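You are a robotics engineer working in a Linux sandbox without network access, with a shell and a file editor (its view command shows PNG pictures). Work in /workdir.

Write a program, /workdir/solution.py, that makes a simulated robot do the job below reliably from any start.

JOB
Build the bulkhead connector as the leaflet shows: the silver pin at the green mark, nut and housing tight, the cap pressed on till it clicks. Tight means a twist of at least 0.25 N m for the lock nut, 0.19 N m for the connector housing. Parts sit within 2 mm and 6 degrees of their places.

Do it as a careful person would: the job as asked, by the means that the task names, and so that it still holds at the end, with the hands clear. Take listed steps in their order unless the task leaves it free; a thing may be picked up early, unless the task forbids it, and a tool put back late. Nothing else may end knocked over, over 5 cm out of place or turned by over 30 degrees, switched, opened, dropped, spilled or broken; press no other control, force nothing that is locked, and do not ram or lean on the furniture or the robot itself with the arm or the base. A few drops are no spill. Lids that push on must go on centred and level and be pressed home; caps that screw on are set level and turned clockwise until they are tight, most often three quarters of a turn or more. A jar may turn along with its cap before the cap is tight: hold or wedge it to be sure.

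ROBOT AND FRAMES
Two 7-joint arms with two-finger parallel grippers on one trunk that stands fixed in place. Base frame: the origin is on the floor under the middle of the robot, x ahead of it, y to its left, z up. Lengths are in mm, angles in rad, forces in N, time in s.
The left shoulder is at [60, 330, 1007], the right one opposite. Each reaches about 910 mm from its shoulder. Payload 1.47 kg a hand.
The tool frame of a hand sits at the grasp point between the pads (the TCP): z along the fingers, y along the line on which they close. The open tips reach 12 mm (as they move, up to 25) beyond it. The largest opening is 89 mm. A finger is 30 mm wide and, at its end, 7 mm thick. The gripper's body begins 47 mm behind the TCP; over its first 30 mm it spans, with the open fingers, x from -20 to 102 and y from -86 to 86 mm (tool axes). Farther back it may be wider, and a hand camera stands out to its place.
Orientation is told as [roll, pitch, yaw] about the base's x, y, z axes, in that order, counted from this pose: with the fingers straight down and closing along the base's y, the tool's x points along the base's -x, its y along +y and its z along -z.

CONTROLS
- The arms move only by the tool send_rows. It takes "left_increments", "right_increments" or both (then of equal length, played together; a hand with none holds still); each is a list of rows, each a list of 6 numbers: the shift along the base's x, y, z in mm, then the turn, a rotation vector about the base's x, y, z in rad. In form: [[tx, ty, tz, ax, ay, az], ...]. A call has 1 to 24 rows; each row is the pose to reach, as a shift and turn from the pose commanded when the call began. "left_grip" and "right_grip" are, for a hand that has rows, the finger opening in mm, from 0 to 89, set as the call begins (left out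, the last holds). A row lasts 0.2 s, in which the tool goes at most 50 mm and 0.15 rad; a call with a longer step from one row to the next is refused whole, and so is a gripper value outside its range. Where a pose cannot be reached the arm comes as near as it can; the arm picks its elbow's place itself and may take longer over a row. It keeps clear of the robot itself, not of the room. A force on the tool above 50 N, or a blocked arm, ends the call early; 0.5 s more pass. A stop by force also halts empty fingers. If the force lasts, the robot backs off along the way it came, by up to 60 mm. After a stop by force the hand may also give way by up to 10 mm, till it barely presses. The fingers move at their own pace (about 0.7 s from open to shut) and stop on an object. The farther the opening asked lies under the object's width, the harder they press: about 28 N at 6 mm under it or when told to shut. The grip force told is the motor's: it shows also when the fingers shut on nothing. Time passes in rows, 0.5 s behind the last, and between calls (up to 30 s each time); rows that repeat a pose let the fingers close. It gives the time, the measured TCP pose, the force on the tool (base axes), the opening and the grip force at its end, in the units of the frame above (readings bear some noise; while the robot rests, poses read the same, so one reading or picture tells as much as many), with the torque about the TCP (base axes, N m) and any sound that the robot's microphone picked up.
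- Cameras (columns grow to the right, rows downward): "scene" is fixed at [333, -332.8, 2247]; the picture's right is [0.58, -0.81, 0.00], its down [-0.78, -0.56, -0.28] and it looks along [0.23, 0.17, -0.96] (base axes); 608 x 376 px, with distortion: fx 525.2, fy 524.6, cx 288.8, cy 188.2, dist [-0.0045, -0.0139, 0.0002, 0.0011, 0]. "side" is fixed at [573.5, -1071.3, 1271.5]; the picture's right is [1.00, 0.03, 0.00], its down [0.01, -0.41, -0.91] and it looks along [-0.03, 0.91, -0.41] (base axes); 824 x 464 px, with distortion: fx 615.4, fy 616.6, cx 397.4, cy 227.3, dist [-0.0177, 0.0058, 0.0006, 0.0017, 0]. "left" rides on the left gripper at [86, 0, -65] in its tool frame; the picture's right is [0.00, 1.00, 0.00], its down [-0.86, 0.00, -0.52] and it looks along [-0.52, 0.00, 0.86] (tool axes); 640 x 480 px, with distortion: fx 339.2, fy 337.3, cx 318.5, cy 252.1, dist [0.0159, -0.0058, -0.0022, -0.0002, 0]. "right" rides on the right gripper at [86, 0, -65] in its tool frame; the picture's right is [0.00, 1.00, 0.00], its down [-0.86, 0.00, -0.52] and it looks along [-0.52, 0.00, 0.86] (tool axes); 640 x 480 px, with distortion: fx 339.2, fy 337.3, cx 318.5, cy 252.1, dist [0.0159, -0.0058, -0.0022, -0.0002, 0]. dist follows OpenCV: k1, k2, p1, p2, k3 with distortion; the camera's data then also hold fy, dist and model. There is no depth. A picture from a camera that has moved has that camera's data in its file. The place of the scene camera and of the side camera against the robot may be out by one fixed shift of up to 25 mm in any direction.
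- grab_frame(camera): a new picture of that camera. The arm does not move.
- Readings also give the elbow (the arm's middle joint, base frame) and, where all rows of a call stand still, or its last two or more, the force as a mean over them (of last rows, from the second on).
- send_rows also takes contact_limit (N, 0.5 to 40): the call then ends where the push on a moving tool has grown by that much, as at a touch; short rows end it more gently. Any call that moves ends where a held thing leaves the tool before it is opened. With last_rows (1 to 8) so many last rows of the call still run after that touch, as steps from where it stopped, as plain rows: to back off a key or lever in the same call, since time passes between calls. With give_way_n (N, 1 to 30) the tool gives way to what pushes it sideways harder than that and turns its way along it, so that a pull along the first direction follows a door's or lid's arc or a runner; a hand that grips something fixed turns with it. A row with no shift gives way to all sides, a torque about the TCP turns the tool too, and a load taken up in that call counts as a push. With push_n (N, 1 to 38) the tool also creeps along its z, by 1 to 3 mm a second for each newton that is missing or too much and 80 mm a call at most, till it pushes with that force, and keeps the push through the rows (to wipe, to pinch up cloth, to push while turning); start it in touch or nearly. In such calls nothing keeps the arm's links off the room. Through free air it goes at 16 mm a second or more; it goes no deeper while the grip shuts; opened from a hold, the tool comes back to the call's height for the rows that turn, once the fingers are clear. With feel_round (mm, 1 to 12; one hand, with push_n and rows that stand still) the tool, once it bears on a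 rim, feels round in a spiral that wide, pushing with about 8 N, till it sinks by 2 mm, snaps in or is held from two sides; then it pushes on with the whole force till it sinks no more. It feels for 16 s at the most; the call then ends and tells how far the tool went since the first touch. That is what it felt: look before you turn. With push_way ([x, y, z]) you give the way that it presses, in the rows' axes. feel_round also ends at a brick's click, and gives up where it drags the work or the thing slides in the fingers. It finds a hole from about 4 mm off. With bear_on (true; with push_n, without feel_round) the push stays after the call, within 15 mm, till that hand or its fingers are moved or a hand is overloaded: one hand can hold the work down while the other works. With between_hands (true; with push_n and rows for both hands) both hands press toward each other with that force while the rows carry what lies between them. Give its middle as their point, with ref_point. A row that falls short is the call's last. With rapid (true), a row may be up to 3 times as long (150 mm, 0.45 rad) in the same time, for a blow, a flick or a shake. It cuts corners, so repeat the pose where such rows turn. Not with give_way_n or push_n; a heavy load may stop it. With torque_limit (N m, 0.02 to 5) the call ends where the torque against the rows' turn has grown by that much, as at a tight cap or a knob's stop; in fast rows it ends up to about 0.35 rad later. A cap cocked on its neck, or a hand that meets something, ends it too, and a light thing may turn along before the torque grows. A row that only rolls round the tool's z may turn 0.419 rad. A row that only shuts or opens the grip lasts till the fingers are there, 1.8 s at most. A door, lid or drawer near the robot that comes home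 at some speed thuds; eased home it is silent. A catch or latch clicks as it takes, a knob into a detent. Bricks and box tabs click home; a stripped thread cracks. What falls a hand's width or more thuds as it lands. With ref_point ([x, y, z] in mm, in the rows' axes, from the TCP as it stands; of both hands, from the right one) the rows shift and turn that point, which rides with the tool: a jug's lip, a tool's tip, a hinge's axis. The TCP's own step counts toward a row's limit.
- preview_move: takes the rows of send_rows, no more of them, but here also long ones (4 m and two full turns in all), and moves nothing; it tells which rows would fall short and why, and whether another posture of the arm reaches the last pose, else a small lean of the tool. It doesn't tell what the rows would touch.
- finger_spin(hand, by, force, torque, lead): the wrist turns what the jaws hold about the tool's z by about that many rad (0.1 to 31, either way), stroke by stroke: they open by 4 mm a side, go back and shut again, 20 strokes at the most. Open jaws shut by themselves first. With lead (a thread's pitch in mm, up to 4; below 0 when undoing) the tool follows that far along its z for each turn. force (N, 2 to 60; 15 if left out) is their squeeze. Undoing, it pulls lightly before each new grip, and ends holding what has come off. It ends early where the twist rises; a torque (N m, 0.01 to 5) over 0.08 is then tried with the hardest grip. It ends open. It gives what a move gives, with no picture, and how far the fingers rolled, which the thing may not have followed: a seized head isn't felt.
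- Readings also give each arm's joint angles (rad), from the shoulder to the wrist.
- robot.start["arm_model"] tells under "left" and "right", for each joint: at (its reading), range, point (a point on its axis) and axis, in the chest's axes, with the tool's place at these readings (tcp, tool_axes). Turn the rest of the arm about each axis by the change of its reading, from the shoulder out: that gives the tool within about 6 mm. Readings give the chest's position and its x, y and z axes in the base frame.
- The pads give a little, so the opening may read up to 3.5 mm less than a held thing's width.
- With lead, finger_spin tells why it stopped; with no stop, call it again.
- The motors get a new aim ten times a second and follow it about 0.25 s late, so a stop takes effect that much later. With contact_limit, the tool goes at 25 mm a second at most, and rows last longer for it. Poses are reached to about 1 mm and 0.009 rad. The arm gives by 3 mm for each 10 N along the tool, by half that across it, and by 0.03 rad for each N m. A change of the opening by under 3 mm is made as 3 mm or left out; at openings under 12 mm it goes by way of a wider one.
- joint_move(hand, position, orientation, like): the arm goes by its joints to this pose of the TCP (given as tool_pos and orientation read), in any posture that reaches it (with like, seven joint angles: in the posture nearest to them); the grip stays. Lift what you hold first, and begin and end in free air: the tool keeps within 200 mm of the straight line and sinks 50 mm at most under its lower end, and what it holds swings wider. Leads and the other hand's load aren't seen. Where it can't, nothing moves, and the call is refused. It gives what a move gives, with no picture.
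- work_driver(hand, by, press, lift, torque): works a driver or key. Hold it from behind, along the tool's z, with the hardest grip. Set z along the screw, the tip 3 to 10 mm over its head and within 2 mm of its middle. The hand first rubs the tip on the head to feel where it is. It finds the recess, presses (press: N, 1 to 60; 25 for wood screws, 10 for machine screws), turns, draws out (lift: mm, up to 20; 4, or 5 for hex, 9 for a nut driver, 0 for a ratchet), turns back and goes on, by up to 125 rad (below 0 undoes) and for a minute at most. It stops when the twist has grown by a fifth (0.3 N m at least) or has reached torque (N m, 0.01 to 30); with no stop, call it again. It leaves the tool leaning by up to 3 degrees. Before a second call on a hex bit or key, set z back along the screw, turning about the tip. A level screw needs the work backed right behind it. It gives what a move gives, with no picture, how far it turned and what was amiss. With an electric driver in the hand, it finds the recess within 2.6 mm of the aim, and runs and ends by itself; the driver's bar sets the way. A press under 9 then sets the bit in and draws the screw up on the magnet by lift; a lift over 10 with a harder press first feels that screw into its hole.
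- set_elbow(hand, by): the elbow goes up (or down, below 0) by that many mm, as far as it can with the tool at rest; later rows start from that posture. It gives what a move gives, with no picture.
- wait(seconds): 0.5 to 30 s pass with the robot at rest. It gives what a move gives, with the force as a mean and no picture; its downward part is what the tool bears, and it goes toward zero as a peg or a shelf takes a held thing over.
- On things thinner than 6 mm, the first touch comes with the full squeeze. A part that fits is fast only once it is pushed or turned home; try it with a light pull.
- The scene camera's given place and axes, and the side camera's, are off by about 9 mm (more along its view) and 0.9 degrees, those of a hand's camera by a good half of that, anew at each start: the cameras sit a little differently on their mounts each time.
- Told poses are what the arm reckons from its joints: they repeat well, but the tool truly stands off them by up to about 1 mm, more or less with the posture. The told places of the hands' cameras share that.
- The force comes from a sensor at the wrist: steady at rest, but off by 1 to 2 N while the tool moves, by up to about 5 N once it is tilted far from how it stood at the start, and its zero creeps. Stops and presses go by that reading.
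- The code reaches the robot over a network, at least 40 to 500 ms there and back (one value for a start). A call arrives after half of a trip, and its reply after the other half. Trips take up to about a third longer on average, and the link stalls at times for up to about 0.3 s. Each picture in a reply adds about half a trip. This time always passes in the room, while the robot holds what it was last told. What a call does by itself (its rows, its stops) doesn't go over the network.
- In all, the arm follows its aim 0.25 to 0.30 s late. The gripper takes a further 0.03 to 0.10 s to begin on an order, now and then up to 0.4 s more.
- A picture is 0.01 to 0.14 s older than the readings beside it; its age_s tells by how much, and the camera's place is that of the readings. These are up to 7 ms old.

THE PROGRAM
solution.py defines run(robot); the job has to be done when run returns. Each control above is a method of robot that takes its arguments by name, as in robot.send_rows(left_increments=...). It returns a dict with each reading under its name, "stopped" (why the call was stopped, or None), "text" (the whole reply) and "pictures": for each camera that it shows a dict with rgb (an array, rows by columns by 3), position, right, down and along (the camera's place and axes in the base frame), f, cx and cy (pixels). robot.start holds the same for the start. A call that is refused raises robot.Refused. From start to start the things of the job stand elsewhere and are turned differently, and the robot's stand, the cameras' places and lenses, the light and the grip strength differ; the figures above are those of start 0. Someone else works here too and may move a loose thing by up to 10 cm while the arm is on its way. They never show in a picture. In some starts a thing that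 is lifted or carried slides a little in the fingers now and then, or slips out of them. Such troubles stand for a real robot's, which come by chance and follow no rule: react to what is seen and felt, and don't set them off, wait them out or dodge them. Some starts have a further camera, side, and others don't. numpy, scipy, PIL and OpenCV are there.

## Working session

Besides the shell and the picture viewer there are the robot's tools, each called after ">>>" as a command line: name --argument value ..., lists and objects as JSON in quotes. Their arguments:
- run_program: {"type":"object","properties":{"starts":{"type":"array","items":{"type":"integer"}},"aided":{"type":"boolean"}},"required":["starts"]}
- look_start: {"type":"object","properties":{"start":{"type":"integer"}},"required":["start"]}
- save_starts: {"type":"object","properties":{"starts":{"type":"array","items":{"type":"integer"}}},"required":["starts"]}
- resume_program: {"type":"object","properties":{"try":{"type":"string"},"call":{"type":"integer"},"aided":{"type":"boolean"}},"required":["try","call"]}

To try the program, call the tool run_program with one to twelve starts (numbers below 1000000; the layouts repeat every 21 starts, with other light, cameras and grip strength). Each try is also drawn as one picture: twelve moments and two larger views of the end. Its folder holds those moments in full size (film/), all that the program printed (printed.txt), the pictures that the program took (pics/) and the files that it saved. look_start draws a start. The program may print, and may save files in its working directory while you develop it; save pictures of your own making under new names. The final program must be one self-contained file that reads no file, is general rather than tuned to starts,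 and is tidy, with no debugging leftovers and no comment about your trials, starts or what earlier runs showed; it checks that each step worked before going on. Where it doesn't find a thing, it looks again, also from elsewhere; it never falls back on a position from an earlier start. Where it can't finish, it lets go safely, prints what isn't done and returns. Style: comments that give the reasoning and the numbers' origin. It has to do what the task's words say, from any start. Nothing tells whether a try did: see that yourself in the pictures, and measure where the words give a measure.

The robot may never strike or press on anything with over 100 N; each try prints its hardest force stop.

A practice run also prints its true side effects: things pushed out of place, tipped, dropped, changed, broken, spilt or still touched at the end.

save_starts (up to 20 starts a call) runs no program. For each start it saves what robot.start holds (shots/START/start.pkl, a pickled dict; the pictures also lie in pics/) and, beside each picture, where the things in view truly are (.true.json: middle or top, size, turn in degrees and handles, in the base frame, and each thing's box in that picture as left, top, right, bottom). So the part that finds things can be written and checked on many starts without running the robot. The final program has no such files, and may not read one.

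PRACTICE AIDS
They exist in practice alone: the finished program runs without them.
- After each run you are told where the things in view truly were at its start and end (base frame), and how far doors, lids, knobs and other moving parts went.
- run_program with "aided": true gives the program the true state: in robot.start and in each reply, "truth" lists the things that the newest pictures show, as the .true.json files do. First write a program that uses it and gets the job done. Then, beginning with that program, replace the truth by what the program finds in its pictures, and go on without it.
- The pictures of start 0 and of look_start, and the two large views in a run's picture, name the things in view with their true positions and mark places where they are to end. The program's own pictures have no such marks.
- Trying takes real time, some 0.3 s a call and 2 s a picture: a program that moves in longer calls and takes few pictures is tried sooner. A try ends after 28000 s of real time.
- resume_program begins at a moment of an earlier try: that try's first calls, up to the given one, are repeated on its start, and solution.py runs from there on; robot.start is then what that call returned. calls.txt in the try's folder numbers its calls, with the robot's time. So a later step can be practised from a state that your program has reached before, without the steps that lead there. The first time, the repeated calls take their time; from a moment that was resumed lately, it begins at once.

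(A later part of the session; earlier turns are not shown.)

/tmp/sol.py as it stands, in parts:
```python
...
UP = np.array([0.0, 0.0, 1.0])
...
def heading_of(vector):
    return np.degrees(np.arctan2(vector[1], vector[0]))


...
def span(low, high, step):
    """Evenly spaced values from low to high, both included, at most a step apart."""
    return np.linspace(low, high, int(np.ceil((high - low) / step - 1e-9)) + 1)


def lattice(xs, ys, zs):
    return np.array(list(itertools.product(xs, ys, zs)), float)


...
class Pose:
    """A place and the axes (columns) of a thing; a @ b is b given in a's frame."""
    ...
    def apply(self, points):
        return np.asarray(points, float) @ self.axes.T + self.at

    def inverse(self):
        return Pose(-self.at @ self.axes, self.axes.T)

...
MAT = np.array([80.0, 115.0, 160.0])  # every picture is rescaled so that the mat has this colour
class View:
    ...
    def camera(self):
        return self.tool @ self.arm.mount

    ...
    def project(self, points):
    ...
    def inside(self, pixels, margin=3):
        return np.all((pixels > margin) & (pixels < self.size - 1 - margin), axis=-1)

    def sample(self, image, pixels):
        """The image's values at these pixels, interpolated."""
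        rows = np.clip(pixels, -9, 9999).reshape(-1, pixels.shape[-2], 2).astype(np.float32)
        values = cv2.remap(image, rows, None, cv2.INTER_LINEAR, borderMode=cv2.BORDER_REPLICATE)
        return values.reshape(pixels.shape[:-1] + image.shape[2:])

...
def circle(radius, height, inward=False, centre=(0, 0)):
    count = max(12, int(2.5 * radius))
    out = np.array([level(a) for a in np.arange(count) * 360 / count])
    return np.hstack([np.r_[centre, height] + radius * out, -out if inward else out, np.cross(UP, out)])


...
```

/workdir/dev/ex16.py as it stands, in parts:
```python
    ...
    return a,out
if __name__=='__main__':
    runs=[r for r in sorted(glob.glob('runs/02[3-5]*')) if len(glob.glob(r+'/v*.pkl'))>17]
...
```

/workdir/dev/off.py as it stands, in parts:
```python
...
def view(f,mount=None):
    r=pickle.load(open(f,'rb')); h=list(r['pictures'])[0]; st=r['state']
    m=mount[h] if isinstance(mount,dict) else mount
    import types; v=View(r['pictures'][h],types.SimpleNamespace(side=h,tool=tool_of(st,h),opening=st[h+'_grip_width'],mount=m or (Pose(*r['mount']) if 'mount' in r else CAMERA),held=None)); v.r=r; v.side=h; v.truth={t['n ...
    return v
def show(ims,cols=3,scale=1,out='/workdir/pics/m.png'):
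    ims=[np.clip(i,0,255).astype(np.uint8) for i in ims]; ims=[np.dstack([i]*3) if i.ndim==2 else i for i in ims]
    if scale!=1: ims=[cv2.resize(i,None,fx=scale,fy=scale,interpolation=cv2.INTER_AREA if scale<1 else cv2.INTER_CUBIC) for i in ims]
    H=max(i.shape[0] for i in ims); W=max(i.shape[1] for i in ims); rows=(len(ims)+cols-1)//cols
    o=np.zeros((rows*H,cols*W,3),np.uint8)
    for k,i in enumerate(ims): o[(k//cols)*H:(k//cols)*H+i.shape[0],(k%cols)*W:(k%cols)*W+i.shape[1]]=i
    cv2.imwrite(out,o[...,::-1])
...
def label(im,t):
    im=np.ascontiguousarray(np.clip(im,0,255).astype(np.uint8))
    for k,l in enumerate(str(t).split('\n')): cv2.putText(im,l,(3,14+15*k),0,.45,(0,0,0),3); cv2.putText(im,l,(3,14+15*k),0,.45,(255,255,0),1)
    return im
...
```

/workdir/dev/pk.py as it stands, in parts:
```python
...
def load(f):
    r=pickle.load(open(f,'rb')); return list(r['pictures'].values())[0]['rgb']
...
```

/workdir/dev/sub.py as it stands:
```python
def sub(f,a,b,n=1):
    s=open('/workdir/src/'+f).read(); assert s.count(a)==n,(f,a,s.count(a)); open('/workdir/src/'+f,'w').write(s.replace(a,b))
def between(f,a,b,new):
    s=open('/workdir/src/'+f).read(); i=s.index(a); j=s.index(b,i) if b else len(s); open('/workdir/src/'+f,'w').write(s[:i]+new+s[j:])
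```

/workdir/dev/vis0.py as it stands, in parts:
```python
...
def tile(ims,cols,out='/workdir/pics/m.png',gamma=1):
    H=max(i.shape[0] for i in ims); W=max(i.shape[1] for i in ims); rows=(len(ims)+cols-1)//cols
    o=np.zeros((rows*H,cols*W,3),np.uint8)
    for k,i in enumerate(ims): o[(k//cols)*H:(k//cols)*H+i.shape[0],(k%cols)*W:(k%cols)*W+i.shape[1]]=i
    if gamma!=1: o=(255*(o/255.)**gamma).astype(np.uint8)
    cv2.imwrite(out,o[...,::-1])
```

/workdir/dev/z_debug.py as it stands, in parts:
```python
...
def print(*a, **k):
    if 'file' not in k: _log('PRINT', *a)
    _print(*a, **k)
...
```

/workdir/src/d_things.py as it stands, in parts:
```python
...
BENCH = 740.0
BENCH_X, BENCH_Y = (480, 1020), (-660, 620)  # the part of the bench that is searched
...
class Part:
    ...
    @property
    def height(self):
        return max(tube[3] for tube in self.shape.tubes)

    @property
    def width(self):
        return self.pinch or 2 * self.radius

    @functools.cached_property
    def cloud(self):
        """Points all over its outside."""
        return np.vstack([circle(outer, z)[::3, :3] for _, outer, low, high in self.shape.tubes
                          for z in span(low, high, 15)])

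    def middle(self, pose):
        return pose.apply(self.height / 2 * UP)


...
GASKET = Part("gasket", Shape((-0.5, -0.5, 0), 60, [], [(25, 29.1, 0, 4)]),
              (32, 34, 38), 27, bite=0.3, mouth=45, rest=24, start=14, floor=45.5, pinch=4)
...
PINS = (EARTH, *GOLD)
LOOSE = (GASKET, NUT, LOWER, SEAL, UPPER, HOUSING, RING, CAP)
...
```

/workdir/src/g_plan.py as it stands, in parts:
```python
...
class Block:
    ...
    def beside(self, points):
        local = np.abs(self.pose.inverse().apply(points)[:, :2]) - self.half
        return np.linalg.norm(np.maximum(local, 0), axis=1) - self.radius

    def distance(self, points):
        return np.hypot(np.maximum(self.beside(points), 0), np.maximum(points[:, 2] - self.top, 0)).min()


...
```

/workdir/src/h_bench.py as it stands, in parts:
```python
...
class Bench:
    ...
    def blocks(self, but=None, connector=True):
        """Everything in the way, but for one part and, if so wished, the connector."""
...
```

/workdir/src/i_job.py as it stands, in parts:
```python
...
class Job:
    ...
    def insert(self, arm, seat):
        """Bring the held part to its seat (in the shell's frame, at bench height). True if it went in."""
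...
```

```bash
cd /workdir && for r in runs/029*; do echo $r; grep -h "^X\|PRINT\|Error" $r/log.txt | cut -c1-150; done; python -c "
import pickle,glob; print(pickle.load(open(sorted(glob.glob('runs/029*/drop0.pkl'))[0],'rb'))['truth'])"
```

```text
runs/029_start0
X 0 gold pin share 0.6 from [ -9.6 -33.  140.3] to [111.   -6.4   4. ] moved 123 tilt 88 yaw -149.0
X 1 lower insert share 0.6 from [-22.6 -17.8 102.4] to [-121.     1.6   20. ] moved 100 tilt 90 yaw 150.0
X 2 silver pin share 0.2 from [   4.9 -116.1  181.8] to [  -8.  -106.4   20. ] moved 16 tilt 116 yaw -145.0
X 3 housing share 0.1 from [ 91.1 -93.2  99.2] to [ 123.  -112.4   30. ] moved 37 tilt 0 yaw -47.0
X 4 gold pin share 0.0 from [  13.1 -222.1  159.5] to [  20.  -221.4   45. ] moved 7 tilt 0 yaw -63.0
X 5 gasket share 0.5 from [14.9 55.6 84.8] to [-8.  86.6 14. ] moved 39 tilt 25 yaw -93.0
X 6 gold pin share 0.4 from [-13.  -64.1 139.2] to [ -2.  -80.4   4. ] moved 20 tilt 88 yaw -95.0
X 7 upper insert share 0.0 from [-92.   43.2  67.2] to [-82.   33.6   7. ] moved 14 tilt 0 yaw 42.0
X 8 gold pin share 0.0 from [ -26.6 -220.5  126.3] to [ -20.  -221.4   45. ] moved 7 tilt 0 yaw -90.0
PRINT Stopped: done. Not done: gasket, lock nut, lower insert, pins, seal disc, upper insert, housing, coding ring, cap.
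runs/029_start1
X 0 gold pin share 0.0 from [ -25.2 -145.2  130.2] to [ -20.3 -149.    45. ] moved 6 tilt 0 yaw -107.0
X 1 lower insert share 0.0 from [ 106.5 -163.7   91.1] to [ 112.7 -154.    15. ] moved 12 tilt 0 yaw -125.0
X 2 silver pin share 0.0 from [  13.4 -185.6  166.8] to [  19.7 -185.    47. ] moved 6 tilt 0 yaw -95.0
X 3 housing share 0.4 from [ 68.3 -14.5  99. ] to [113.7  -5.   30. ] moved 46 tilt 0 yaw -157.0
X 4 gold pin share 0.0 from [  12.5 -221.   151.4] to [  19.7 -221.    45. ] moved 7 tilt 0 yaw -90.0
X 5 gasket share 0.4 from [15.9 71.7 85. ] to [  2.7 104.    4. ] moved 35 tilt 5 yaw -92.0
X 6 gold pin share 0.0 from [ -27.3 -185.4  166.6] to [ -20.3 -185.    45. ] moved 7 tilt 0 yaw -83.0
X 7 coding ring share 0.2 from [-64.5 -67.3  84. ] to [ -93.3 -100.     5. ] moved 44 tilt 0 yaw -129.0
X 8 gold pin share 0.3 from [ -16.5 -107.1  180.8] to [  64.7 -167.    20. ] moved 101 tilt 116 yaw -112.0
PRINT Stopped: done. Not done: gasket, lock nut, lower insert, pins, seal disc, upper insert, housing, coding ring, cap.
runs/029_start12
X 0 gold pin share 0.0 from [  13.4 -149.5  122.5] to [  20.1 -149.    45. ] moved 7 tilt 0 yaw -79.0
X 1 lower insert share 0.2 from [  79.6 -230.6  144.8] to [ 113.1 -180.    20. ] moved 61 tilt 90 yaw -6.0
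X 2 silver pin share 0.0 from [  13.7 -185.2  147.9] to [  22.1 -185.    47. ] moved 8 tilt 3 yaw -90.0
X 3 housing share 0.5 from [ 36.8 -30.1  98.3] to [ 74.1 -36.   40. ] moved 38 tilt 32 yaw 114.0
X 4 gold pin share 0.0 from [ -26.7 -221.   173.3] to [ -19.9 -221.    45. ] moved 7 tilt 0 yaw -90.0
X 5 gasket share 0.0 from [ 17.9 191.1  68.6] to [ -0.9 171.   16. ] moved 28 tilt 0 yaw -95.0
X 6 gold pin share 0.2 from [-17.3 -99.1 182.2] to [-17.9 -98.   28. ] moved 1 tilt 98 yaw -84.0
X 7 upper insert share 0.0 from [-126.8  118.7   64.2] to [-120.9  126.     7. ] moved 9 tilt 0 yaw 78.0
X 8 gold pin share 0.0 from [  13.5 -220.4  153.4] to [  21.1 -222.    46. ] moved 8 tilt 3 yaw -90.0
PRINT Stopped: done. Not done: gasket, lock nut, lower insert, pins, seal disc, upper insert, housing, coding ring, cap.
runs/029_start4
X 0 gold pin share 0.8 from [ -6.9 -13.3 140.5] to [-15.8 -25.2  44. ] moved 15 tilt 56 yaw 148.0
X 1 lower insert share 0.0 from [103.9  37.4  85. ] to [166.2  18.8  20. ] moved 65 tilt 90 yaw 56.0
X 2 silver pin share 0.7 from [ -6.9 -12.3 182.9] to [  6.2 -63.2  63. ] moved 53 tilt 0 yaw -89.0
X 3 housing share 0.0 from [ 104.3 -175.6  121.5] to [ 117.2 -204.2   30. ] moved 31 tilt 0 yaw 176.0
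X 4 gold pin share 0.0 from [  13.5 -222.   187.8] to [  20.2 -221.2   45. ] moved 7 tilt 0 yaw -60.0
X 5 gasket share 0.8 from [ 15.3  22.1 126.4] to [-4.8 74.8 19. ] moved 56 tilt 37 yaw -88.0
X 6 gold pin share 0.0 from [ -26.8 -185.7  174.4] to [ -19.8 -185.2   45. ] moved 7 tilt 0 yaw -109.0
X 7 upper insert share 0.6 from [ 22.4  59.7 125.5] to [ 42.2 104.8   7. ] moved 49 tilt 0 yaw 152.0
X 8 gold pin share 0.5 from [-12.7 -69.  200.3] to [ -9.8 -90.2  17. ] moved 21 tilt 74 yaw -90.0
PRINT Stopped: done. Not done: gasket, lock nut, lower insert, pins, seal disc, upper insert, housing, coding ring, cap.
runs/029_start8
X 0 gold pin share 0.0 from [ -25.2 -143.9  126.3] to [ -20.5 -149.6   45. ] moved 7 tilt 0 yaw -113.0
X 1 lower insert share 0.2 from [-72.5 223.3 102.2] to [-151.5  340.4   20. ] moved 141 tilt 90 yaw 113.0
X 2 silver pin share 0.6 from [ -2.8 -46.2 181.6] to [ 47.5 -95.6   4. ] moved 71 tilt 88 yaw 59.0
X 3 housing share 0.0 from [145.5 -61.   85.8] to [154.5 -56.6  30. ] moved 10 tilt 0 yaw 109.0
X 4 gold pin share 0.0 from [  13.9 -222.4  170.1] to [  19.5 -221.6   45. ] moved 6 tilt 0 yaw -60.0
X 5 gasket share 0.0 from [ 17.  191.9  75.1] to [ -1.5 170.4  16. ] moved 28 tilt 0 yaw -94.0
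X 6 gold pin share 0.5 from [-10.6 -47.1 180.5] to [ 55.5 -85.6   8. ] moved 76 tilt 98 yaw -26.0
X 7 seal disc share 0.3 from [-51.2  43.6  85.9] to [-74.5  65.4   4. ] moved 32 tilt 0 yaw 175.0
X 8 gold pin share 0.0 from [ -26.2 -222.6  169.1] to [ -20.5 -221.6   45. ] moved 6 tilt 0 yaw -127.0
PRINT Stopped: done. Not done: gasket, lock nut, lower insert, pins, seal disc, upper insert, housing, coding ring, cap.
{'name': 'contact pin', 'centre': [776.0, -6.0, 744.0], 'size': [9.0, 9.0, 83.0], 'yaw': -149.0, 'tilt': 88, 'foot_top_z': [738.0, 750.0]}
```

```bash
cd /workdir && cat > /tmp/a.py <<'E'
import sys; sys.path.insert(0,'/workdir/dev')
from off import *
ims=[]
for r in sorted(glob.glob('runs/029*')):
    for k in range(9):
        d=pickle.load(open(f'{r}/drop{k}.pkl','rb')); t=d['truth']
        if t['tilt']<4 and t['centre'][2]<790: continue
        v=view(sorted(glob.glob(f'{r}/v*_d{k}close*.pkl'))[0]); c=v.project(np.array([t['centre']]))[0]
        im=cv2.getRectSubPix(v.rgb,(256,256),tuple(map(float,c)))
        ims.append(label(255*(np.clip(im,0,255)/255)**.8,f"{r[9:]} {k} {d['part']} {t['tilt']}"))
show(ims,5)
E
python /tmp/a.py
```

```text
(no output)
```

View /workdir/pics/m.png

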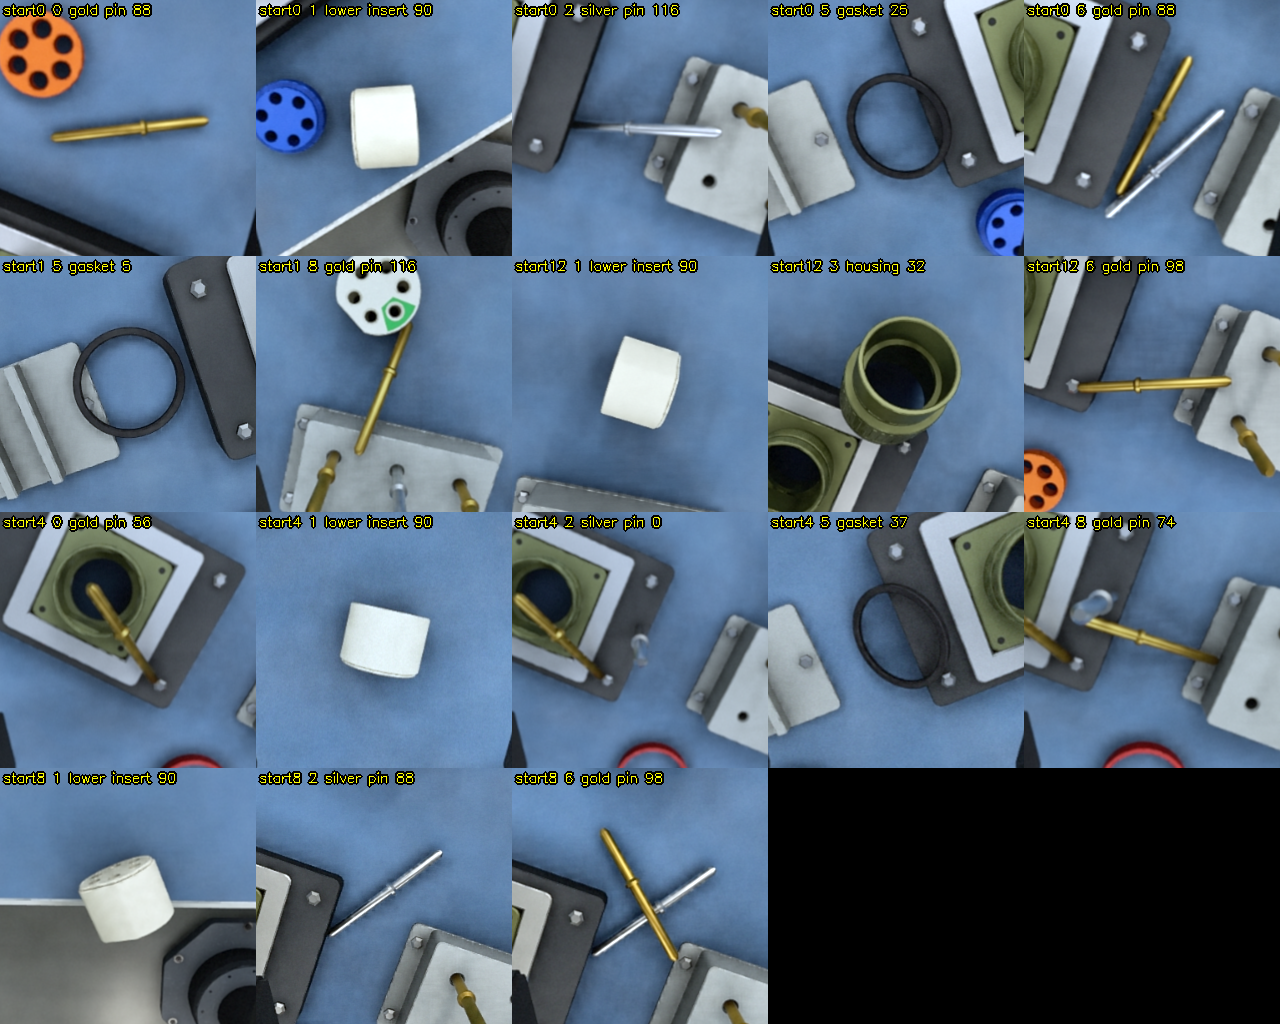

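```bash
cd /workdir && cat > src/e_gone.py <<'E'


# ---------------------------------------------------------------------------------------------
# Finding a part that has fallen, however it has come to lie
# ---------------------------------------------------------------------------------------------

def hue_of(colours):
    return colours / (np.sum(colours, axis=-1, keepdims=True) + 1.0)


class Evidence:
    """For each pixel of a view: 1 if a part seems to show there, -1 if not, 0 if there is no telling.

    It shows where the colour suits it and, given an earlier view from the same place, has changed.
    Around the doubtful points other things may have that colour or explain the change."""

    def __init__(self, view, part, doubtful, before=None):
        rgb = cv2.GaussianBlur(view.rgb, (0, 0), 0.6)
        off_part, off_mat = (np.linalg.norm(hue_of(rgb) - hue_of(np.array(paint)), axis=-1)
                             for paint in (part.paint, MAT))
        suits = np.clip((np.minimum(2 * off_mat, 0.16) - off_part) / 0.04, -1, 1)
        if part is GASKET:  # black has no hue to speak of
            suits = np.clip((50 - rgb.max(axis=-1)) / 8, -1, 1)
        shows = suits if before is None else np.minimum(suits, self._changed(view, rgb, before))
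        doubt = np.zeros(rgb.shape[:2], np.uint8)
        doubtful = doubtful[view.inside(view.project(doubtful))]
        for pixel, depth in zip(view.project(doubtful), view.camera.inverse().apply(doubtful)[:, 2]):
            cv2.circle(doubt, tuple(pixel.astype(int)), int(5 * view.lens[0, 0] / max(depth, 50)), 1, -1)
        self.view = view
        self.image = (np.where(doubt, np.minimum(suits, 0), shows) * view.free).astype(np.float32)
        self.image[[0, -1]] = self.image[:, [0, -1]] = 0

    @staticmethod
    def _changed(view, rgb, before):
        corners = view.camera.at * [1, 1, 0] + lattice([-150, 150], [-150, 150], [BENCH + 10])
        warp = cv2.getPerspectiveTransform(*(v.project(corners).astype(np.float32) for v in (before, view)))
        old = cv2.warpPerspective(cv2.GaussianBlur(before.rgb, (0, 0), 0.6), warp, tuple(view.size))
        near = np.ones((3, 3), np.uint8)  # the two pictures agree to a pixel
        ratio = np.maximum((rgb + 20) / (cv2.dilate(old, near) + 20), (cv2.erode(old, near) + 20) / (rgb + 20))
        return np.clip((ratio.max(axis=-1) - 1.15) / 0.07, -1, 1)


def backing(evidence, points, images=None):
    """How strongly all views together speak for each of these points."""
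    images = images or [each.image for each in evidence]
    return sum(each.view.sample(image, each.view.project(points)) for each, image in zip(evidence, images))


def evolve(evidence, part, middles, turns, spreads):
    """Improve a crowd of poses by chance steps of shrinking size (mm). Gives them best first."""
    chance = np.random.default_rng(0)
    skin = part.skin - part.height / 2 * UP
    skin = skin[chance.permutation(len(skin))[:150]]
    size = np.linalg.norm(skin, axis=1).max()
    for spread in spreads:
        images = [cv2.GaussianBlur(each.image, (0, 0), 0.5 + 0.25 * spread) for each in evidence]
        points = middles[:, None] + skin @ turns.as_matrix().transpose(0, 2, 1)
        sunk = np.maximum(BENCH - points[..., 2].min(axis=1), 0)
        scores = backing(evidence, points, images).mean(axis=1) - 0.05 * sunk
        best = np.argsort(-scores)[:40]
        middles, turns, scores = middles[best], turns[best], scores[best]
        parents = np.tile(np.arange(len(best)), 12)
        steps = spread * chance.normal(size=(len(parents), 6)) * chance.uniform(size=(len(parents), 1))
        steps[:len(best)] = 0
        middles, turns = middles[parents] + steps[:, :3], Rotation.from_rotvec(steps[:, 3:] / size) * turns[parents]
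    axes = turns[0].as_matrix()
    return scores[0], Pose(middles[0] - part.height / 2 * axes[:, 2], axes)


def find_fallen(evidence, part, near=None):
    """The pose that the views speak for most, and how strongly; anywhere, or near a place."""
    places = (lattice(span(*BENCH_X, 5), span(*BENCH_Y, 5), BENCH + span(3, 63, 10)) if near is None
              else near + lattice(*[span(-45, 45, 3)] * 3))
    places = places[np.argsort(-backing(evidence, places.reshape(-1, 1, 3)[:, 0]))[:300]]
    chance = np.random.default_rng(0)
    turns = Rotation.from_quat(chance.normal(size=(4000, 4)))
    middles = chance.choice(places, 4000) - turns.apply(chance.choice(part.skin, 4000) - part.height / 2 * UP)
    return evolve(evidence, part, middles, turns, np.geomspace(10, 0.4, 30))
E
cat > /tmp/e.py <<'E'
import sys; sys.path.insert(0,'/workdir/dev')
from sub import *
sub('d_things.py','''    def middle(self, pose):''','''    @functools.cached_property
    def skin(self):
        """Points close together on its outer wall."""
        return np.vstack([circle(outer, z)[:, :3] for _, outer, low, high in self.shape.tubes
                          for z in span(low + 0.5, high - 0.5, 2.5)])

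    def middle(self, pose):''')
sub('g_plan.py','''    def distance(self, points):''','''    def points(self):
        """Points all through it."""
        grid = self.pose.apply(lattice(*(span(-half - self.radius, half + self.radius, 4) for half in self.half), [0]))
        grid = grid[self.beside(grid) < 1, :2]
        return np.vstack([np.c_[grid, np.full(len(grid), z)] for z in span(BENCH, self.top, 8)])

    def distance(self, points):''')
E
python /tmp/e.py; cat > dev/ex17.py <<'E'
import sys; sys.path.insert(0,'/workdir/dev')
from off import *
from multiprocessing import Pool
P={p.name:p for p in LOOSE+PINS}
def case(r,k):
    d=pickle.load(open(f'{r}/drop{k}.pkl','rb')); g=lambda n:[view(f) for f in sorted(glob.glob(f'{r}/v*_d{k}{n}_*.pkl'))]
    ref,now,close=g('ref'),g('now'),g('close'); part=P[d['part']]
    b=Bench.__new__(Bench); B=close[0].r['bench']; b.fixture,b.shell,b.rack=(Pose(*B[n]) for n in('fixture','shell','rack')); b.stand=Pose(*d['stand']); b.built=45
    b.lying={replace(P[n]):Pose(a,x) for n,a,x in d['lying']}
    old=min([t for v in ref for t in v.r['truth'] if t['name']==d['truth']['name'] and all(np.linalg.norm(p.middle(q)-t['centre'])>6 for p,q in b.lying.items())] ,key=lambda t:t['tilt'])
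    return d,part,b,ref,now,close,Pose(np.array(old['centre'])-part.height/2*UP)
def draw(v,im,part,pose,c,half):
    c=v.project(c[None])[0]; sc=128/half; M=np.array([[sc,0,sc*(half-c[0])],[0,sc,sc*(half-c[1])]])
    o=np.clip(cv2.warpAffine(im,M,(256,256)),0,255).astype(np.uint8)
    if o.ndim==2: o=np.dstack([o]*3)
    if pose:
      for z,col in ((0,(255,0,255)),(part.height,(0,255,0))):
        rr=[t[1] for t in part.shape.tubes if t[2]<=z<=t[3]+1][-1]
        for q in v.project(pose.apply(circle(rr,z)[:,:3])): cv2.circle(o,tuple(np.round(M[:,:2]@q+M[:,2]).astype(int)),1,col,-1)
    return o
def job(a):
    d,part,b,ref,now,close,old=case(*a); t=d['truth']; c=np.array(t['centre']); t0=time.time()
    ev=[Evidence(v,part,old.apply(part.skin),u) for v,u in zip(now,ref)]
    s1,p1=find_fallen(ev,part); t1=time.time()
    doubt=np.vstack([x.points() for x in b.blocks()])
    ev2=ev+[Evidence(v,part,doubt) for v in close]
    s2,p2=find_fallen(ev2,part,part.middle(p1))
    f=lambda s,p:'%.2f %s tilt %3.0f h %4.0f'%(s,(part.middle(p)-c).round(1),p.tilt,heading_of(p.axes[:,2]))
    txt=f"{a[0][9:]} {a[1]} {part.name[:6]} tilt {t['tilt']} | {f(s1,p1)} | {f(s2,p2)} | {t1-t0:.1f} {time.time()-t1:.1f}s"
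    e=max(ev,key=lambda e:-np.linalg.norm(e.view.project(c[None])[0]-[320,240]))
    return txt,[label(draw(e.view,127*(e.image+1),part,p1,c,50),f'{a[0][14:]} {a[1]}'),draw(close[0],127*(ev2[len(ev)].image+1),part,None,c,100),draw(close[0],close[0].rgb,part,p2,c,100)]
def cases():
    out=[]
    for r in sorted(glob.glob('runs/029*')):
        for k in range(9):
            t=pickle.load(open(f'{r}/drop{k}.pkl','rb'))['truth']
            if t['tilt']>=4 or t['centre'][2]>=790: out.append((r,k))
    return out
if __name__=='__main__':
    res=Pool(2).map(job,cases())
    for t,_ in res: print(t)
    show([i for _,ims in res for i in ims],9,.62)
E
OMP_NUM_THREADS=1 python dev/ex17.py
```

```text
multiprocessing.pool.RemoteTraceback: 
"""
Traceback (most recent call last):
  File "/workdir/dev/ex17.py", line 24, in job
    s1,p1=find_fallen(ev,part); t1=time.time()
          ~~~~~~~~~~~^^^^^^^^^
  File "/tmp/sol.py", line 642, in find_fallen
    places = places[np.argsort(-backing(evidence, places.reshape(-1, 1, 3)[:, 0]))[:300]]
                                ~~~~~~~^^^^^^^^^^^^^^^^^^^^^^^^^^^^^^^^^^^^^^^^^^
  File "/tmp/sol.py", line 614, in backing
    return sum(each.view.sample(image, each.view.project(points)) for each, image in zip(evidence, images))
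  File "/tmp/sol.py", line 614, in <genexpr>
    return sum(each.view.sample(image, each.view.project(points)) for each, image in zip(evidence, images))
               ~~~~~~~~~~~~~~~~^^^^^^^^^^^^^^^^^^^^^^^^^^^^^^^^^^
  File "/tmp/sol.py", line 207, in sample
    values = cv2.remap(image, rows, None, cv2.INTER_LINEAR, borderMode=cv2.BORDER_REPLICATE)
cv2.error: OpenCV(4.12.0) /io/opencv/modules/imgproc/src/imgwarp.cpp:1713: error: (-215:Assertion failed) dst.cols < SHRT_MAX && dst.rows < SHRT_MAX && src.cols < SHRT_MAX && src.rows < SHRT_MAX in function 'remap'

"""

The above exception was the direct cause of the following exception:

Traceback (most recent call last):
  File "/workdir/dev/ex17.py", line 40, in <module>
    res=Pool(2).map(job,cases())
cv2.error: OpenCV(4.12.0) /io/opencv/modules/imgproc/src/imgwarp.cpp:1713: error: (-215:Assertion failed) dst.cols < SHRT_MAX && dst.rows < SHRT_MAX && src.cols < SHRT_MAX && src.rows < SHRT_MAX in function 'remap'
```

```bash
cd /workdir && ls && wc -l src/* dev/* && cat dev/build.sh && cat src/a_base.py src/b_view.py src/c_fit.py
```

```text
__pycache__
dev
old
pics
runs
shots
solution.py
src
start0
   139 src/a_base.py
    81 src/b_view.py
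   141 src/c_fit.py
   101 src/d_things.py
   106 src/e_find.py
    78 src/e_gone.py
   130 src/f_arm.py
   134 src/g_plan.py
   214 src/h_bench.py
   320 src/i_job.py
    16 src/j_run.py
     8 dev/build.sh
    20 dev/cal0.pkl
    68 dev/collect1.py
    27 dev/ex1.py
    12 dev/ex10.py
    18 dev/ex11.py
    16 dev/ex12.py
    13 dev/ex13.py
    24 dev/ex14.py
    18 dev/ex15.py
    46 dev/ex16.py
    42 dev/ex17.py
    47 dev/ex2.py
    33 dev/ex3.py
    17 dev/ex4.py
    16 dev/ex5.py
     6 dev/ex6.py
    10 dev/ex7.py
    13 dev/ex8.py
     6 dev/ex9.py
    92 dev/lib0.py
    19 dev/mont.py
     1 dev/mount_r0.npy
    11 dev/moves.py
    46 dev/off.py
    13 dev/pk.py
     4 dev/sub.py
    10 dev/t1.py
    43 dev/t2.py
    12 dev/t3.py
    20 dev/truth.py
    76 dev/vis0.py
    14 dev/vm.py
    39 dev/x_drop.py
    18 dev/x_gasket.py
    95 dev/z_debug.py
  2433 total
#!/bin/bash
# build.sh [final|STOP_AT]
cd /workdir
cat src/[a-y]_*.py > solution.py
if [ "$1" != final ]; then
  if [ -n "$1" ]; then sed "s/^_STOP_AT = None/_STOP_AT = '$1'/" dev/z_debug.py >> solution.py; else cat dev/z_debug.py >> solution.py; fi
fi
python -m py_compile solution.py && wc -l solution.py
import copy
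import functools
import itertools
from dataclasses import dataclass, field, replace

import cv2
import numpy as np
from scipy import ndimage
from scipy.optimize import least_squares
from scipy.spatial.transform import Rotation

# ---------------------------------------------------------------------------------------------
# Geometry helpers. Lengths are in mm; headings, leans and yaws are in degrees.
# ---------------------------------------------------------------------------------------------

UP = np.array([0.0, 0.0, 1.0])


def rot(vector):
    return Rotation.from_rotvec(vector).as_matrix()


def rotvec(matrix):
    return Rotation.from_matrix(matrix).as_rotvec()


def spin(angle):
    """The turn by so many degrees about the vertical."""
    cos, sin = np.cos(np.radians(angle)), np.sin(np.radians(angle))
    return np.array([[cos, -sin, 0], [sin, cos, 0], [0, 0, 1]])


def level(heading):
    """The horizontal unit vector that points to this heading."""
    return spin(heading)[:, 0]


def heading_of(vector):
    return np.degrees(np.arctan2(vector[1], vector[0]))


def wrap(angle, period=360.0):
    return (angle + period / 2) % period - period / 2


def unit(vectors):
    return vectors / (np.linalg.norm(vectors, axis=-1, keepdims=True) + 1e-12)


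def span(low, high, step):
    """Evenly spaced values from low to high, both included, at most a step apart."""
    return np.linspace(low, high, int(np.ceil((high - low) / step - 1e-9)) + 1)


def lattice(xs, ys, zs):
    return np.array(list(itertools.product(xs, ys, zs)), float)


@dataclass
class Pose:
    """A place and the axes (columns) of a thing; a @ b is b given in a's frame."""
    at: np.ndarray
    axes: np.ndarray = field(default_factory=lambda: np.eye(3))

    def __matmul__(self, other):
        return Pose(self.apply(other.at), self.axes @ other.axes)

    def apply(self, points):
        return np.asarray(points, float) @ self.axes.T + self.at

    def inverse(self):
        return Pose(-self.at @ self.axes, self.axes.T)

    def shifted(self, by):
        return Pose(self.at + by, self.axes)

    def toward(self, other, share):
        """Part of the way to another pose; the yaw never passes 180, where the wrist has its stop."""
        mine, theirs = spin(-self.yaw) @ self.axes, spin(-other.yaw) @ other.axes
        axes = spin(self.yaw + share * (other.yaw - self.yaw)) @ rot(share * rotvec(theirs @ mine.T)) @ mine
        return Pose(self.at + share * (other.at - self.at), axes)

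    def distance_to(self, other):
        return np.linalg.norm(other.at - self.at)

    def angle_to(self, other):
        return np.degrees(np.linalg.norm(rotvec(other.axes @ self.axes.T)))

    @property
    def yaw(self):
        return heading_of(self.axes[:, 0])

    @property
    def tilt(self):
        return np.degrees(np.arccos(np.clip(self.axes[2, 2], -1, 1)))


# ---------------------------------------------------------------------------------------------
# The hand
# ---------------------------------------------------------------------------------------------

WIDE_OPEN = 89.0
PAD = 15.0  # half the width of a finger
# The hand camera in the tool frame (right, down, along), as the robot's description gives it.
CAMERA = Pose(np.array([86.0, 0.0, -65.0]), rot([0, -0.543, 0]) @ spin(90))
# A finger's thickness and half width at some distances behind its tip, read off the hand
# camera's pictures; the last row is the knuckle, which makes the stated 86 mm when wide open.
FINGER = np.array([[0, 7, 15], [14, 7, 15], [15, 13, 15], [36, 15, 16], [60, 41, 20]], float)


def hand_axes(heading, lean):
    """Tool axes with the camera toward the heading and the fingers leaning that way."""
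    cos, sin = np.cos(np.radians(lean)), np.sin(np.radians(lean))
    return spin(heading) @ np.array([[cos, 0, sin], [0, -1, 0], [sin, 0, -cos]])


def tip_reach(opening):
    """How far the tips stand out beyond the TCP: they swing on 55 mm links from 12 to 25 mm."""
    return np.sqrt(55.0 ** 2 - (opening / 2 - 8.94) ** 2) - 30.04


def finger_points(opening, side, step=6.0):
    """Points on the edges and the outer face of one finger, in the tool frame."""
    points = []
    for back in span(0, FINGER[-1, 0], step):
        thick, half = (np.interp(back, FINGER[:, 0], FINGER[:, k]) for k in (1, 2))
        points.append(lattice(span(-half, half, step), side * (opening / 2 + span(0, thick, 8)),
                              [tip_reach(opening) - back]))
    return np.vstack(points)


@functools.lru_cache(maxsize=None)
def hand_points(opening):
    """Points on fingers, knuckles, camera and wrist, in the tool frame."""
    knuckle = max(opening / 2 + 41, 60)
    wrist = [48 * level(a) - z * UP for a in range(0, 360, 15) for z in span(80, 260, 15)]
    return np.vstack([finger_points(opening, 1), finger_points(opening, -1),
                      lattice([-20, 0, 20], span(-knuckle, knuckle, 10), [-47, -62, -77]),
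                      lattice(span(20, 102, 10), span(-30, 30, 10), [-47, -90]), wrist])


# ---------------------------------------------------------------------------------------------
# Pictures
# ---------------------------------------------------------------------------------------------

MAT = np.array([80.0, 115.0, 160.0])  # every picture is rescaled so that the mat has this colour


class View:
    """A hand camera's picture, with the pose of the tool that took it."""

    def __init__(self, picture, arm):
        self.arm, self.tool, self.opening = arm, arm.tool, arm.opening
        self.lens = np.array([[picture["f"], 0, picture["cx"]],
                              [0, picture.get("fy", picture["f"]), picture["cy"]], [0, 0, 1]])
        self.distortion = np.array(picture.get("dist", np.zeros(5)), float)
        rgb = np.asarray(picture["rgb"], np.float32)
        red, green, blue = np.moveaxis(cv2.blur(rgb, (5, 5))[::4, ::4], 2, 0)
        bluish = (blue > 1.3 * red) & (blue > 1.1 * green) & (green > 1.1 * red) & (blue > 50)
        mat = np.median(rgb[::4, ::4][bluish], axis=0) if bluish.mean() > 0.03 else MAT
        self.rgb = rgb * (MAT / mat).astype(np.float32)
        self.size = np.array(rgb.shape[1::-1])
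        self.free = self._not_fingers()

    @property
    def camera(self):
        return self.tool @ self.arm.mount

    def _not_fingers(self):
        free = np.ones(self.rgb.shape[:2], np.uint8)
        for side in (1, -1):
            points = finger_points(self.opening, side)
            backs = tip_reach(self.opening) - points[:, 2]
            for back in range(0, 60, 6):
                self._blank(free, self.tool.apply(points[np.abs(backs - back - 3) < 4]))
        return cv2.erode(free, np.ones((3, 3), np.uint8))

    def _blank(self, free, points):
        cv2.fillConvexPoly(free, cv2.convexHull(np.round(self.project(points)).astype(np.int32)), 0)

    def without(self, *clouds):
        """The same picture, leaving out what these clouds of points hide."""
        view = copy.copy(self)
        view.free = self.free.copy()
        for points in clouds:
            self._blank(view.free, points)
        return view

    def project(self, points):
        camera = self.camera
        local = (points - camera.at) @ camera.axes
        depth = np.maximum(local[..., 2], 1.0)
        x, y = local[..., 0] / depth, local[..., 1] / depth
        k1, k2, p1, p2, k3 = self.distortion
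        r2 = np.minimum(x * x + y * y, 2.5)  # the lens model only holds inside the picture
        bulge = 1 + r2 * (k1 + r2 * (k2 + r2 * k3))
        xd = x * bulge + 2 * p1 * x * y + p2 * (r2 + 2 * x * x)
        yd = y * bulge + p1 * (r2 + 2 * y * y) + 2 * p2 * x * y
        return np.stack([xd, yd], -1) * np.diag(self.lens)[:2] + self.lens[:2, 2]

    def inside(self, pixels, margin=3):
        return np.all((pixels > margin) & (pixels < self.size - 1 - margin), axis=-1)

    def sample(self, image, pixels):
        """The image's values at these pixels, interpolated."""
        rows = np.clip(pixels, -9, 9999).reshape(-1, pixels.shape[-2], 2).astype(np.float32)
        values = cv2.remap(image, rows, None, cv2.INTER_LINEAR, borderMode=cv2.BORDER_REPLICATE)
        return values.reshape(pixels.shape[:-1] + image.shape[2:])

    def shows(self, points):
        """Which points lie in the picture and clear of the fingers."""
        pixels = self.project(points)
        return self.inside(pixels) & (self.sample(self.free, pixels) > 0)

    def colours(self, points):
        return self.sample(self.rgb, self.project(points))

    def shade(self, weights, blur):
        """The picture as one weighted sum of red, green and blue."""
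        return cv2.GaussianBlur(self.rgb @ np.array(weights, np.float32), (0, 0), blur)


# ---------------------------------------------------------------------------------------------
# Fitting known shapes to pictures
# ---------------------------------------------------------------------------------------------
# An edge is an array with one row per sample: its place, the direction across the edge (from
# the side where the shape's shade is high to the side where it is low) and the direction along it.

def circle(radius, height, inward=False, centre=(0, 0)):
    count = max(12, int(2.5 * radius))
    out = np.array([level(a) for a in np.arange(count) * 360 / count])
    return np.hstack([np.r_[centre, height] + radius * out, -out if inward else out, np.cross(UP, out)])


def line(start, end, across, step=2.5):
    start, end = np.array(start, float), np.array(end, float)
    return np.array([np.r_[start + share * (end - start), across, unit(end - start)]
                     for share in span(0, 1, step / np.linalg.norm(end - start))])


def rectangle(half_x, half_y, height, inward=False, corner=6.0):
    """Four sides without their rounded corners."""
    sides = []
    for heading, out, half in zip((0, 90, 180, 270), [half_x, half_y] * 2, [half_y, half_x] * 2):
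        middle, reach = out * level(heading) + height * UP, (half - corner) * level(heading + 90)
        sides.append(line(middle - reach, middle + reach, level(heading + 180 * inward)))
    return np.vstack(sides)


@dataclass
class Shape:
    """How a thing looks, in its own frame."""
    shade: tuple  # weights of red, green and blue that make it stand out
    contrast: float  # the usual fall of that shade across its edges
    marks: list = ()  # edges on its upper faces
    tubes: list = ()  # (inner radius, outer radius, low, high): these give its silhouette
    flat: float = np.inf  # a key flat cuts it off this far toward -y

    def edges(self, eye):
        """The edges that can be seen from this place."""
        found = [edge[~self._hidden(edge, eye, False)] for edge in self.marks]
        for inner, outer, low, high in self.tubes:
            rims = [circle(outer, z) for z in (low, high)]
            rims += [circle(inner, z, inward=True) for z in (low, high) if inner]
            if np.hypot(*eye[:2]) > outer:
                turn = np.degrees(np.arccos(outer / np.hypot(*eye[:2])))
                rims += [line(outer * out + low * UP, outer * out + high * UP, out)
                         for out in (level(heading_of(eye) + turn), level(heading_of(eye) - turn))]
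            found += [edge[~self._hidden(edge, eye, True)] for edge in rims]
        found = np.vstack(found)
        return found[found[:, 1] > -self.flat]

    def _hidden(self, edge, eye, backed):
        """Where the thing itself lies in front of the edge's outer side or, if backed, behind it."""
        points = edge[:, :3] + 0.2 * edge[:, 3:6] + (0 if backed else 1.1) * UP  # marks may be sunk
        hidden = np.zeros(len(points), bool)
        for inner, outer, low, high in self.tubes:
            share = (span(low, high, 0.5)[:, None] - points[:, 2]) / (eye[2] - points[:, 2] + 1e-9)
            radii = np.linalg.norm(points[:, :2] + share[..., None] * (eye - points)[:, :2], axis=-1)
            hidden |= np.any((radii > inner) & (radii < outer) & (backed | (share > 0)), axis=0)
        return hidden


def seen_edges(view, shape, pose):
    edges = shape.edges(pose.inverse().apply(view.camera.at))
    return edges[view.shows(pose.apply(edges[:, :3]))] if len(edges) else edges


def best_pose(view, shape, poses, width=1.2):
    """Of poses near the first, the one at which the shade falls across most of the edges."""
    edges = seen_edges(view, shape, poses[0])
    if len(edges) < 10:
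        return poses[0]
    image = view.shade(shape.shade, 1.0)
    ats, axes = np.array([p.at for p in poses]), np.array([p.axes for p in poses])
    high, low = (view.sample(image, view.project(
        ats[:, None] + (edges[:, :3] + side * width * edges[:, 3:6]) @ axes.transpose(0, 2, 1)))
        for side in (-1, 1))
    return poses[np.argmax(np.tanh((high - low) / shape.contrast).mean(axis=1))]


class Trace:
    """Where a shape's edges really run in one picture, sought within reach pixels of a pose."""

    def __init__(self, view, shape, pose, reach):
        edges = seen_edges(view, shape, pose)
        self.view, self.expected = view, len(edges)
        if not len(edges):
            self.points, self.pixels, self.normals = np.zeros((0, 3)), np.zeros((0, 2)), np.zeros((0, 2))
            return
        pixels, across, along = (view.project(pose.apply(edges[:, :3] + nudge))
                                 for nudge in (0, 0.1 * edges[:, 3:6], 0.1 * edges[:, 6:]))
        normals = unit(along - pixels)[:, ::-1] * [1, -1]
        normals *= np.sign(np.sum(normals * (across - pixels), axis=1, keepdims=True))
        steps = span(-reach - 2, reach + 2, 0.25)
        profile = view.sample(view.shade(shape.shade, 0.7), pixels[:, None] + steps[:, None] * normals[:, None])
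        fall, steps = profile[:, :-8] - profile[:, 8:], steps[4:-4]
        peak = np.argmax(fall, axis=1)
        height = fall.max(axis=1)
        weight = np.maximum(fall - 0.6 * height[:, None], 0) * (np.abs(steps - steps[peak, None]) < 1.6)
        offset = weight @ steps / (weight.sum(axis=1) + 1e-9)
        good = (height > 0.25 * shape.contrast) & (np.abs(steps[peak]) <= reach)
        self.points, self.normals = edges[good, :3], normals[good]
        self.pixels = (pixels + offset[:, None] * normals)[good]

    def misses(self, pose):
        """How many pixels each traced point lies off the shape's edge at this pose."""
        return np.sum((self.view.project(pose.apply(self.points)) - self.pixels) * self.normals, axis=1)

    def support(self, pose):
        """The share of the expected edge points that the picture bears out."""
        return np.sum(np.abs(self.misses(pose)) < 1.0) / max(self.expected, 20)


def adjust(misses, slack, start):
    """The values, each held near zero by its slack, that make the misses (pixels) least."""
    slack = np.array(slack, float)

    def residuals(scaled):
        # Stray edges must not pull: a miss counts less and less beyond half a pixel.
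        off = misses(scaled * slack) / 0.5
        return np.r_[np.sign(off) * np.sqrt(np.log1p(off ** 2)), scaled]

    return least_squares(residuals, start / slack, x_scale="jac", max_nfev=25).x * slack


def nudged(pose, change, frame=np.eye(3), pivot=np.zeros(3)):
    """The pose shifted (mm) and turned (degrees) about a point of its own, along a frame's axes."""
    axes = rot(frame @ np.radians(change[3:])) @ pose.axes
    return Pose(pose.apply(pivot) + frame @ change[:3] - axes @ pivot, axes)


def fit(views, shape, pose, slack, frame=np.eye(3), pivot=np.zeros(3), reaches=(4, 2, 1.5)):
    """The pose refined on the pictures' edges, and its support."""
    start, change = pose, np.zeros(6)
    for reach in reaches:
        traces = [Trace(view, shape, pose, reach) for view in views]
        change = adjust(lambda values: np.concatenate(
            [trace.misses(nudged(start, values, frame, pivot)) for trace in traces]), slack, change)
        pose = nudged(start, change, frame, pivot)
    return pose, np.mean([trace.support(pose) for trace in traces])
```

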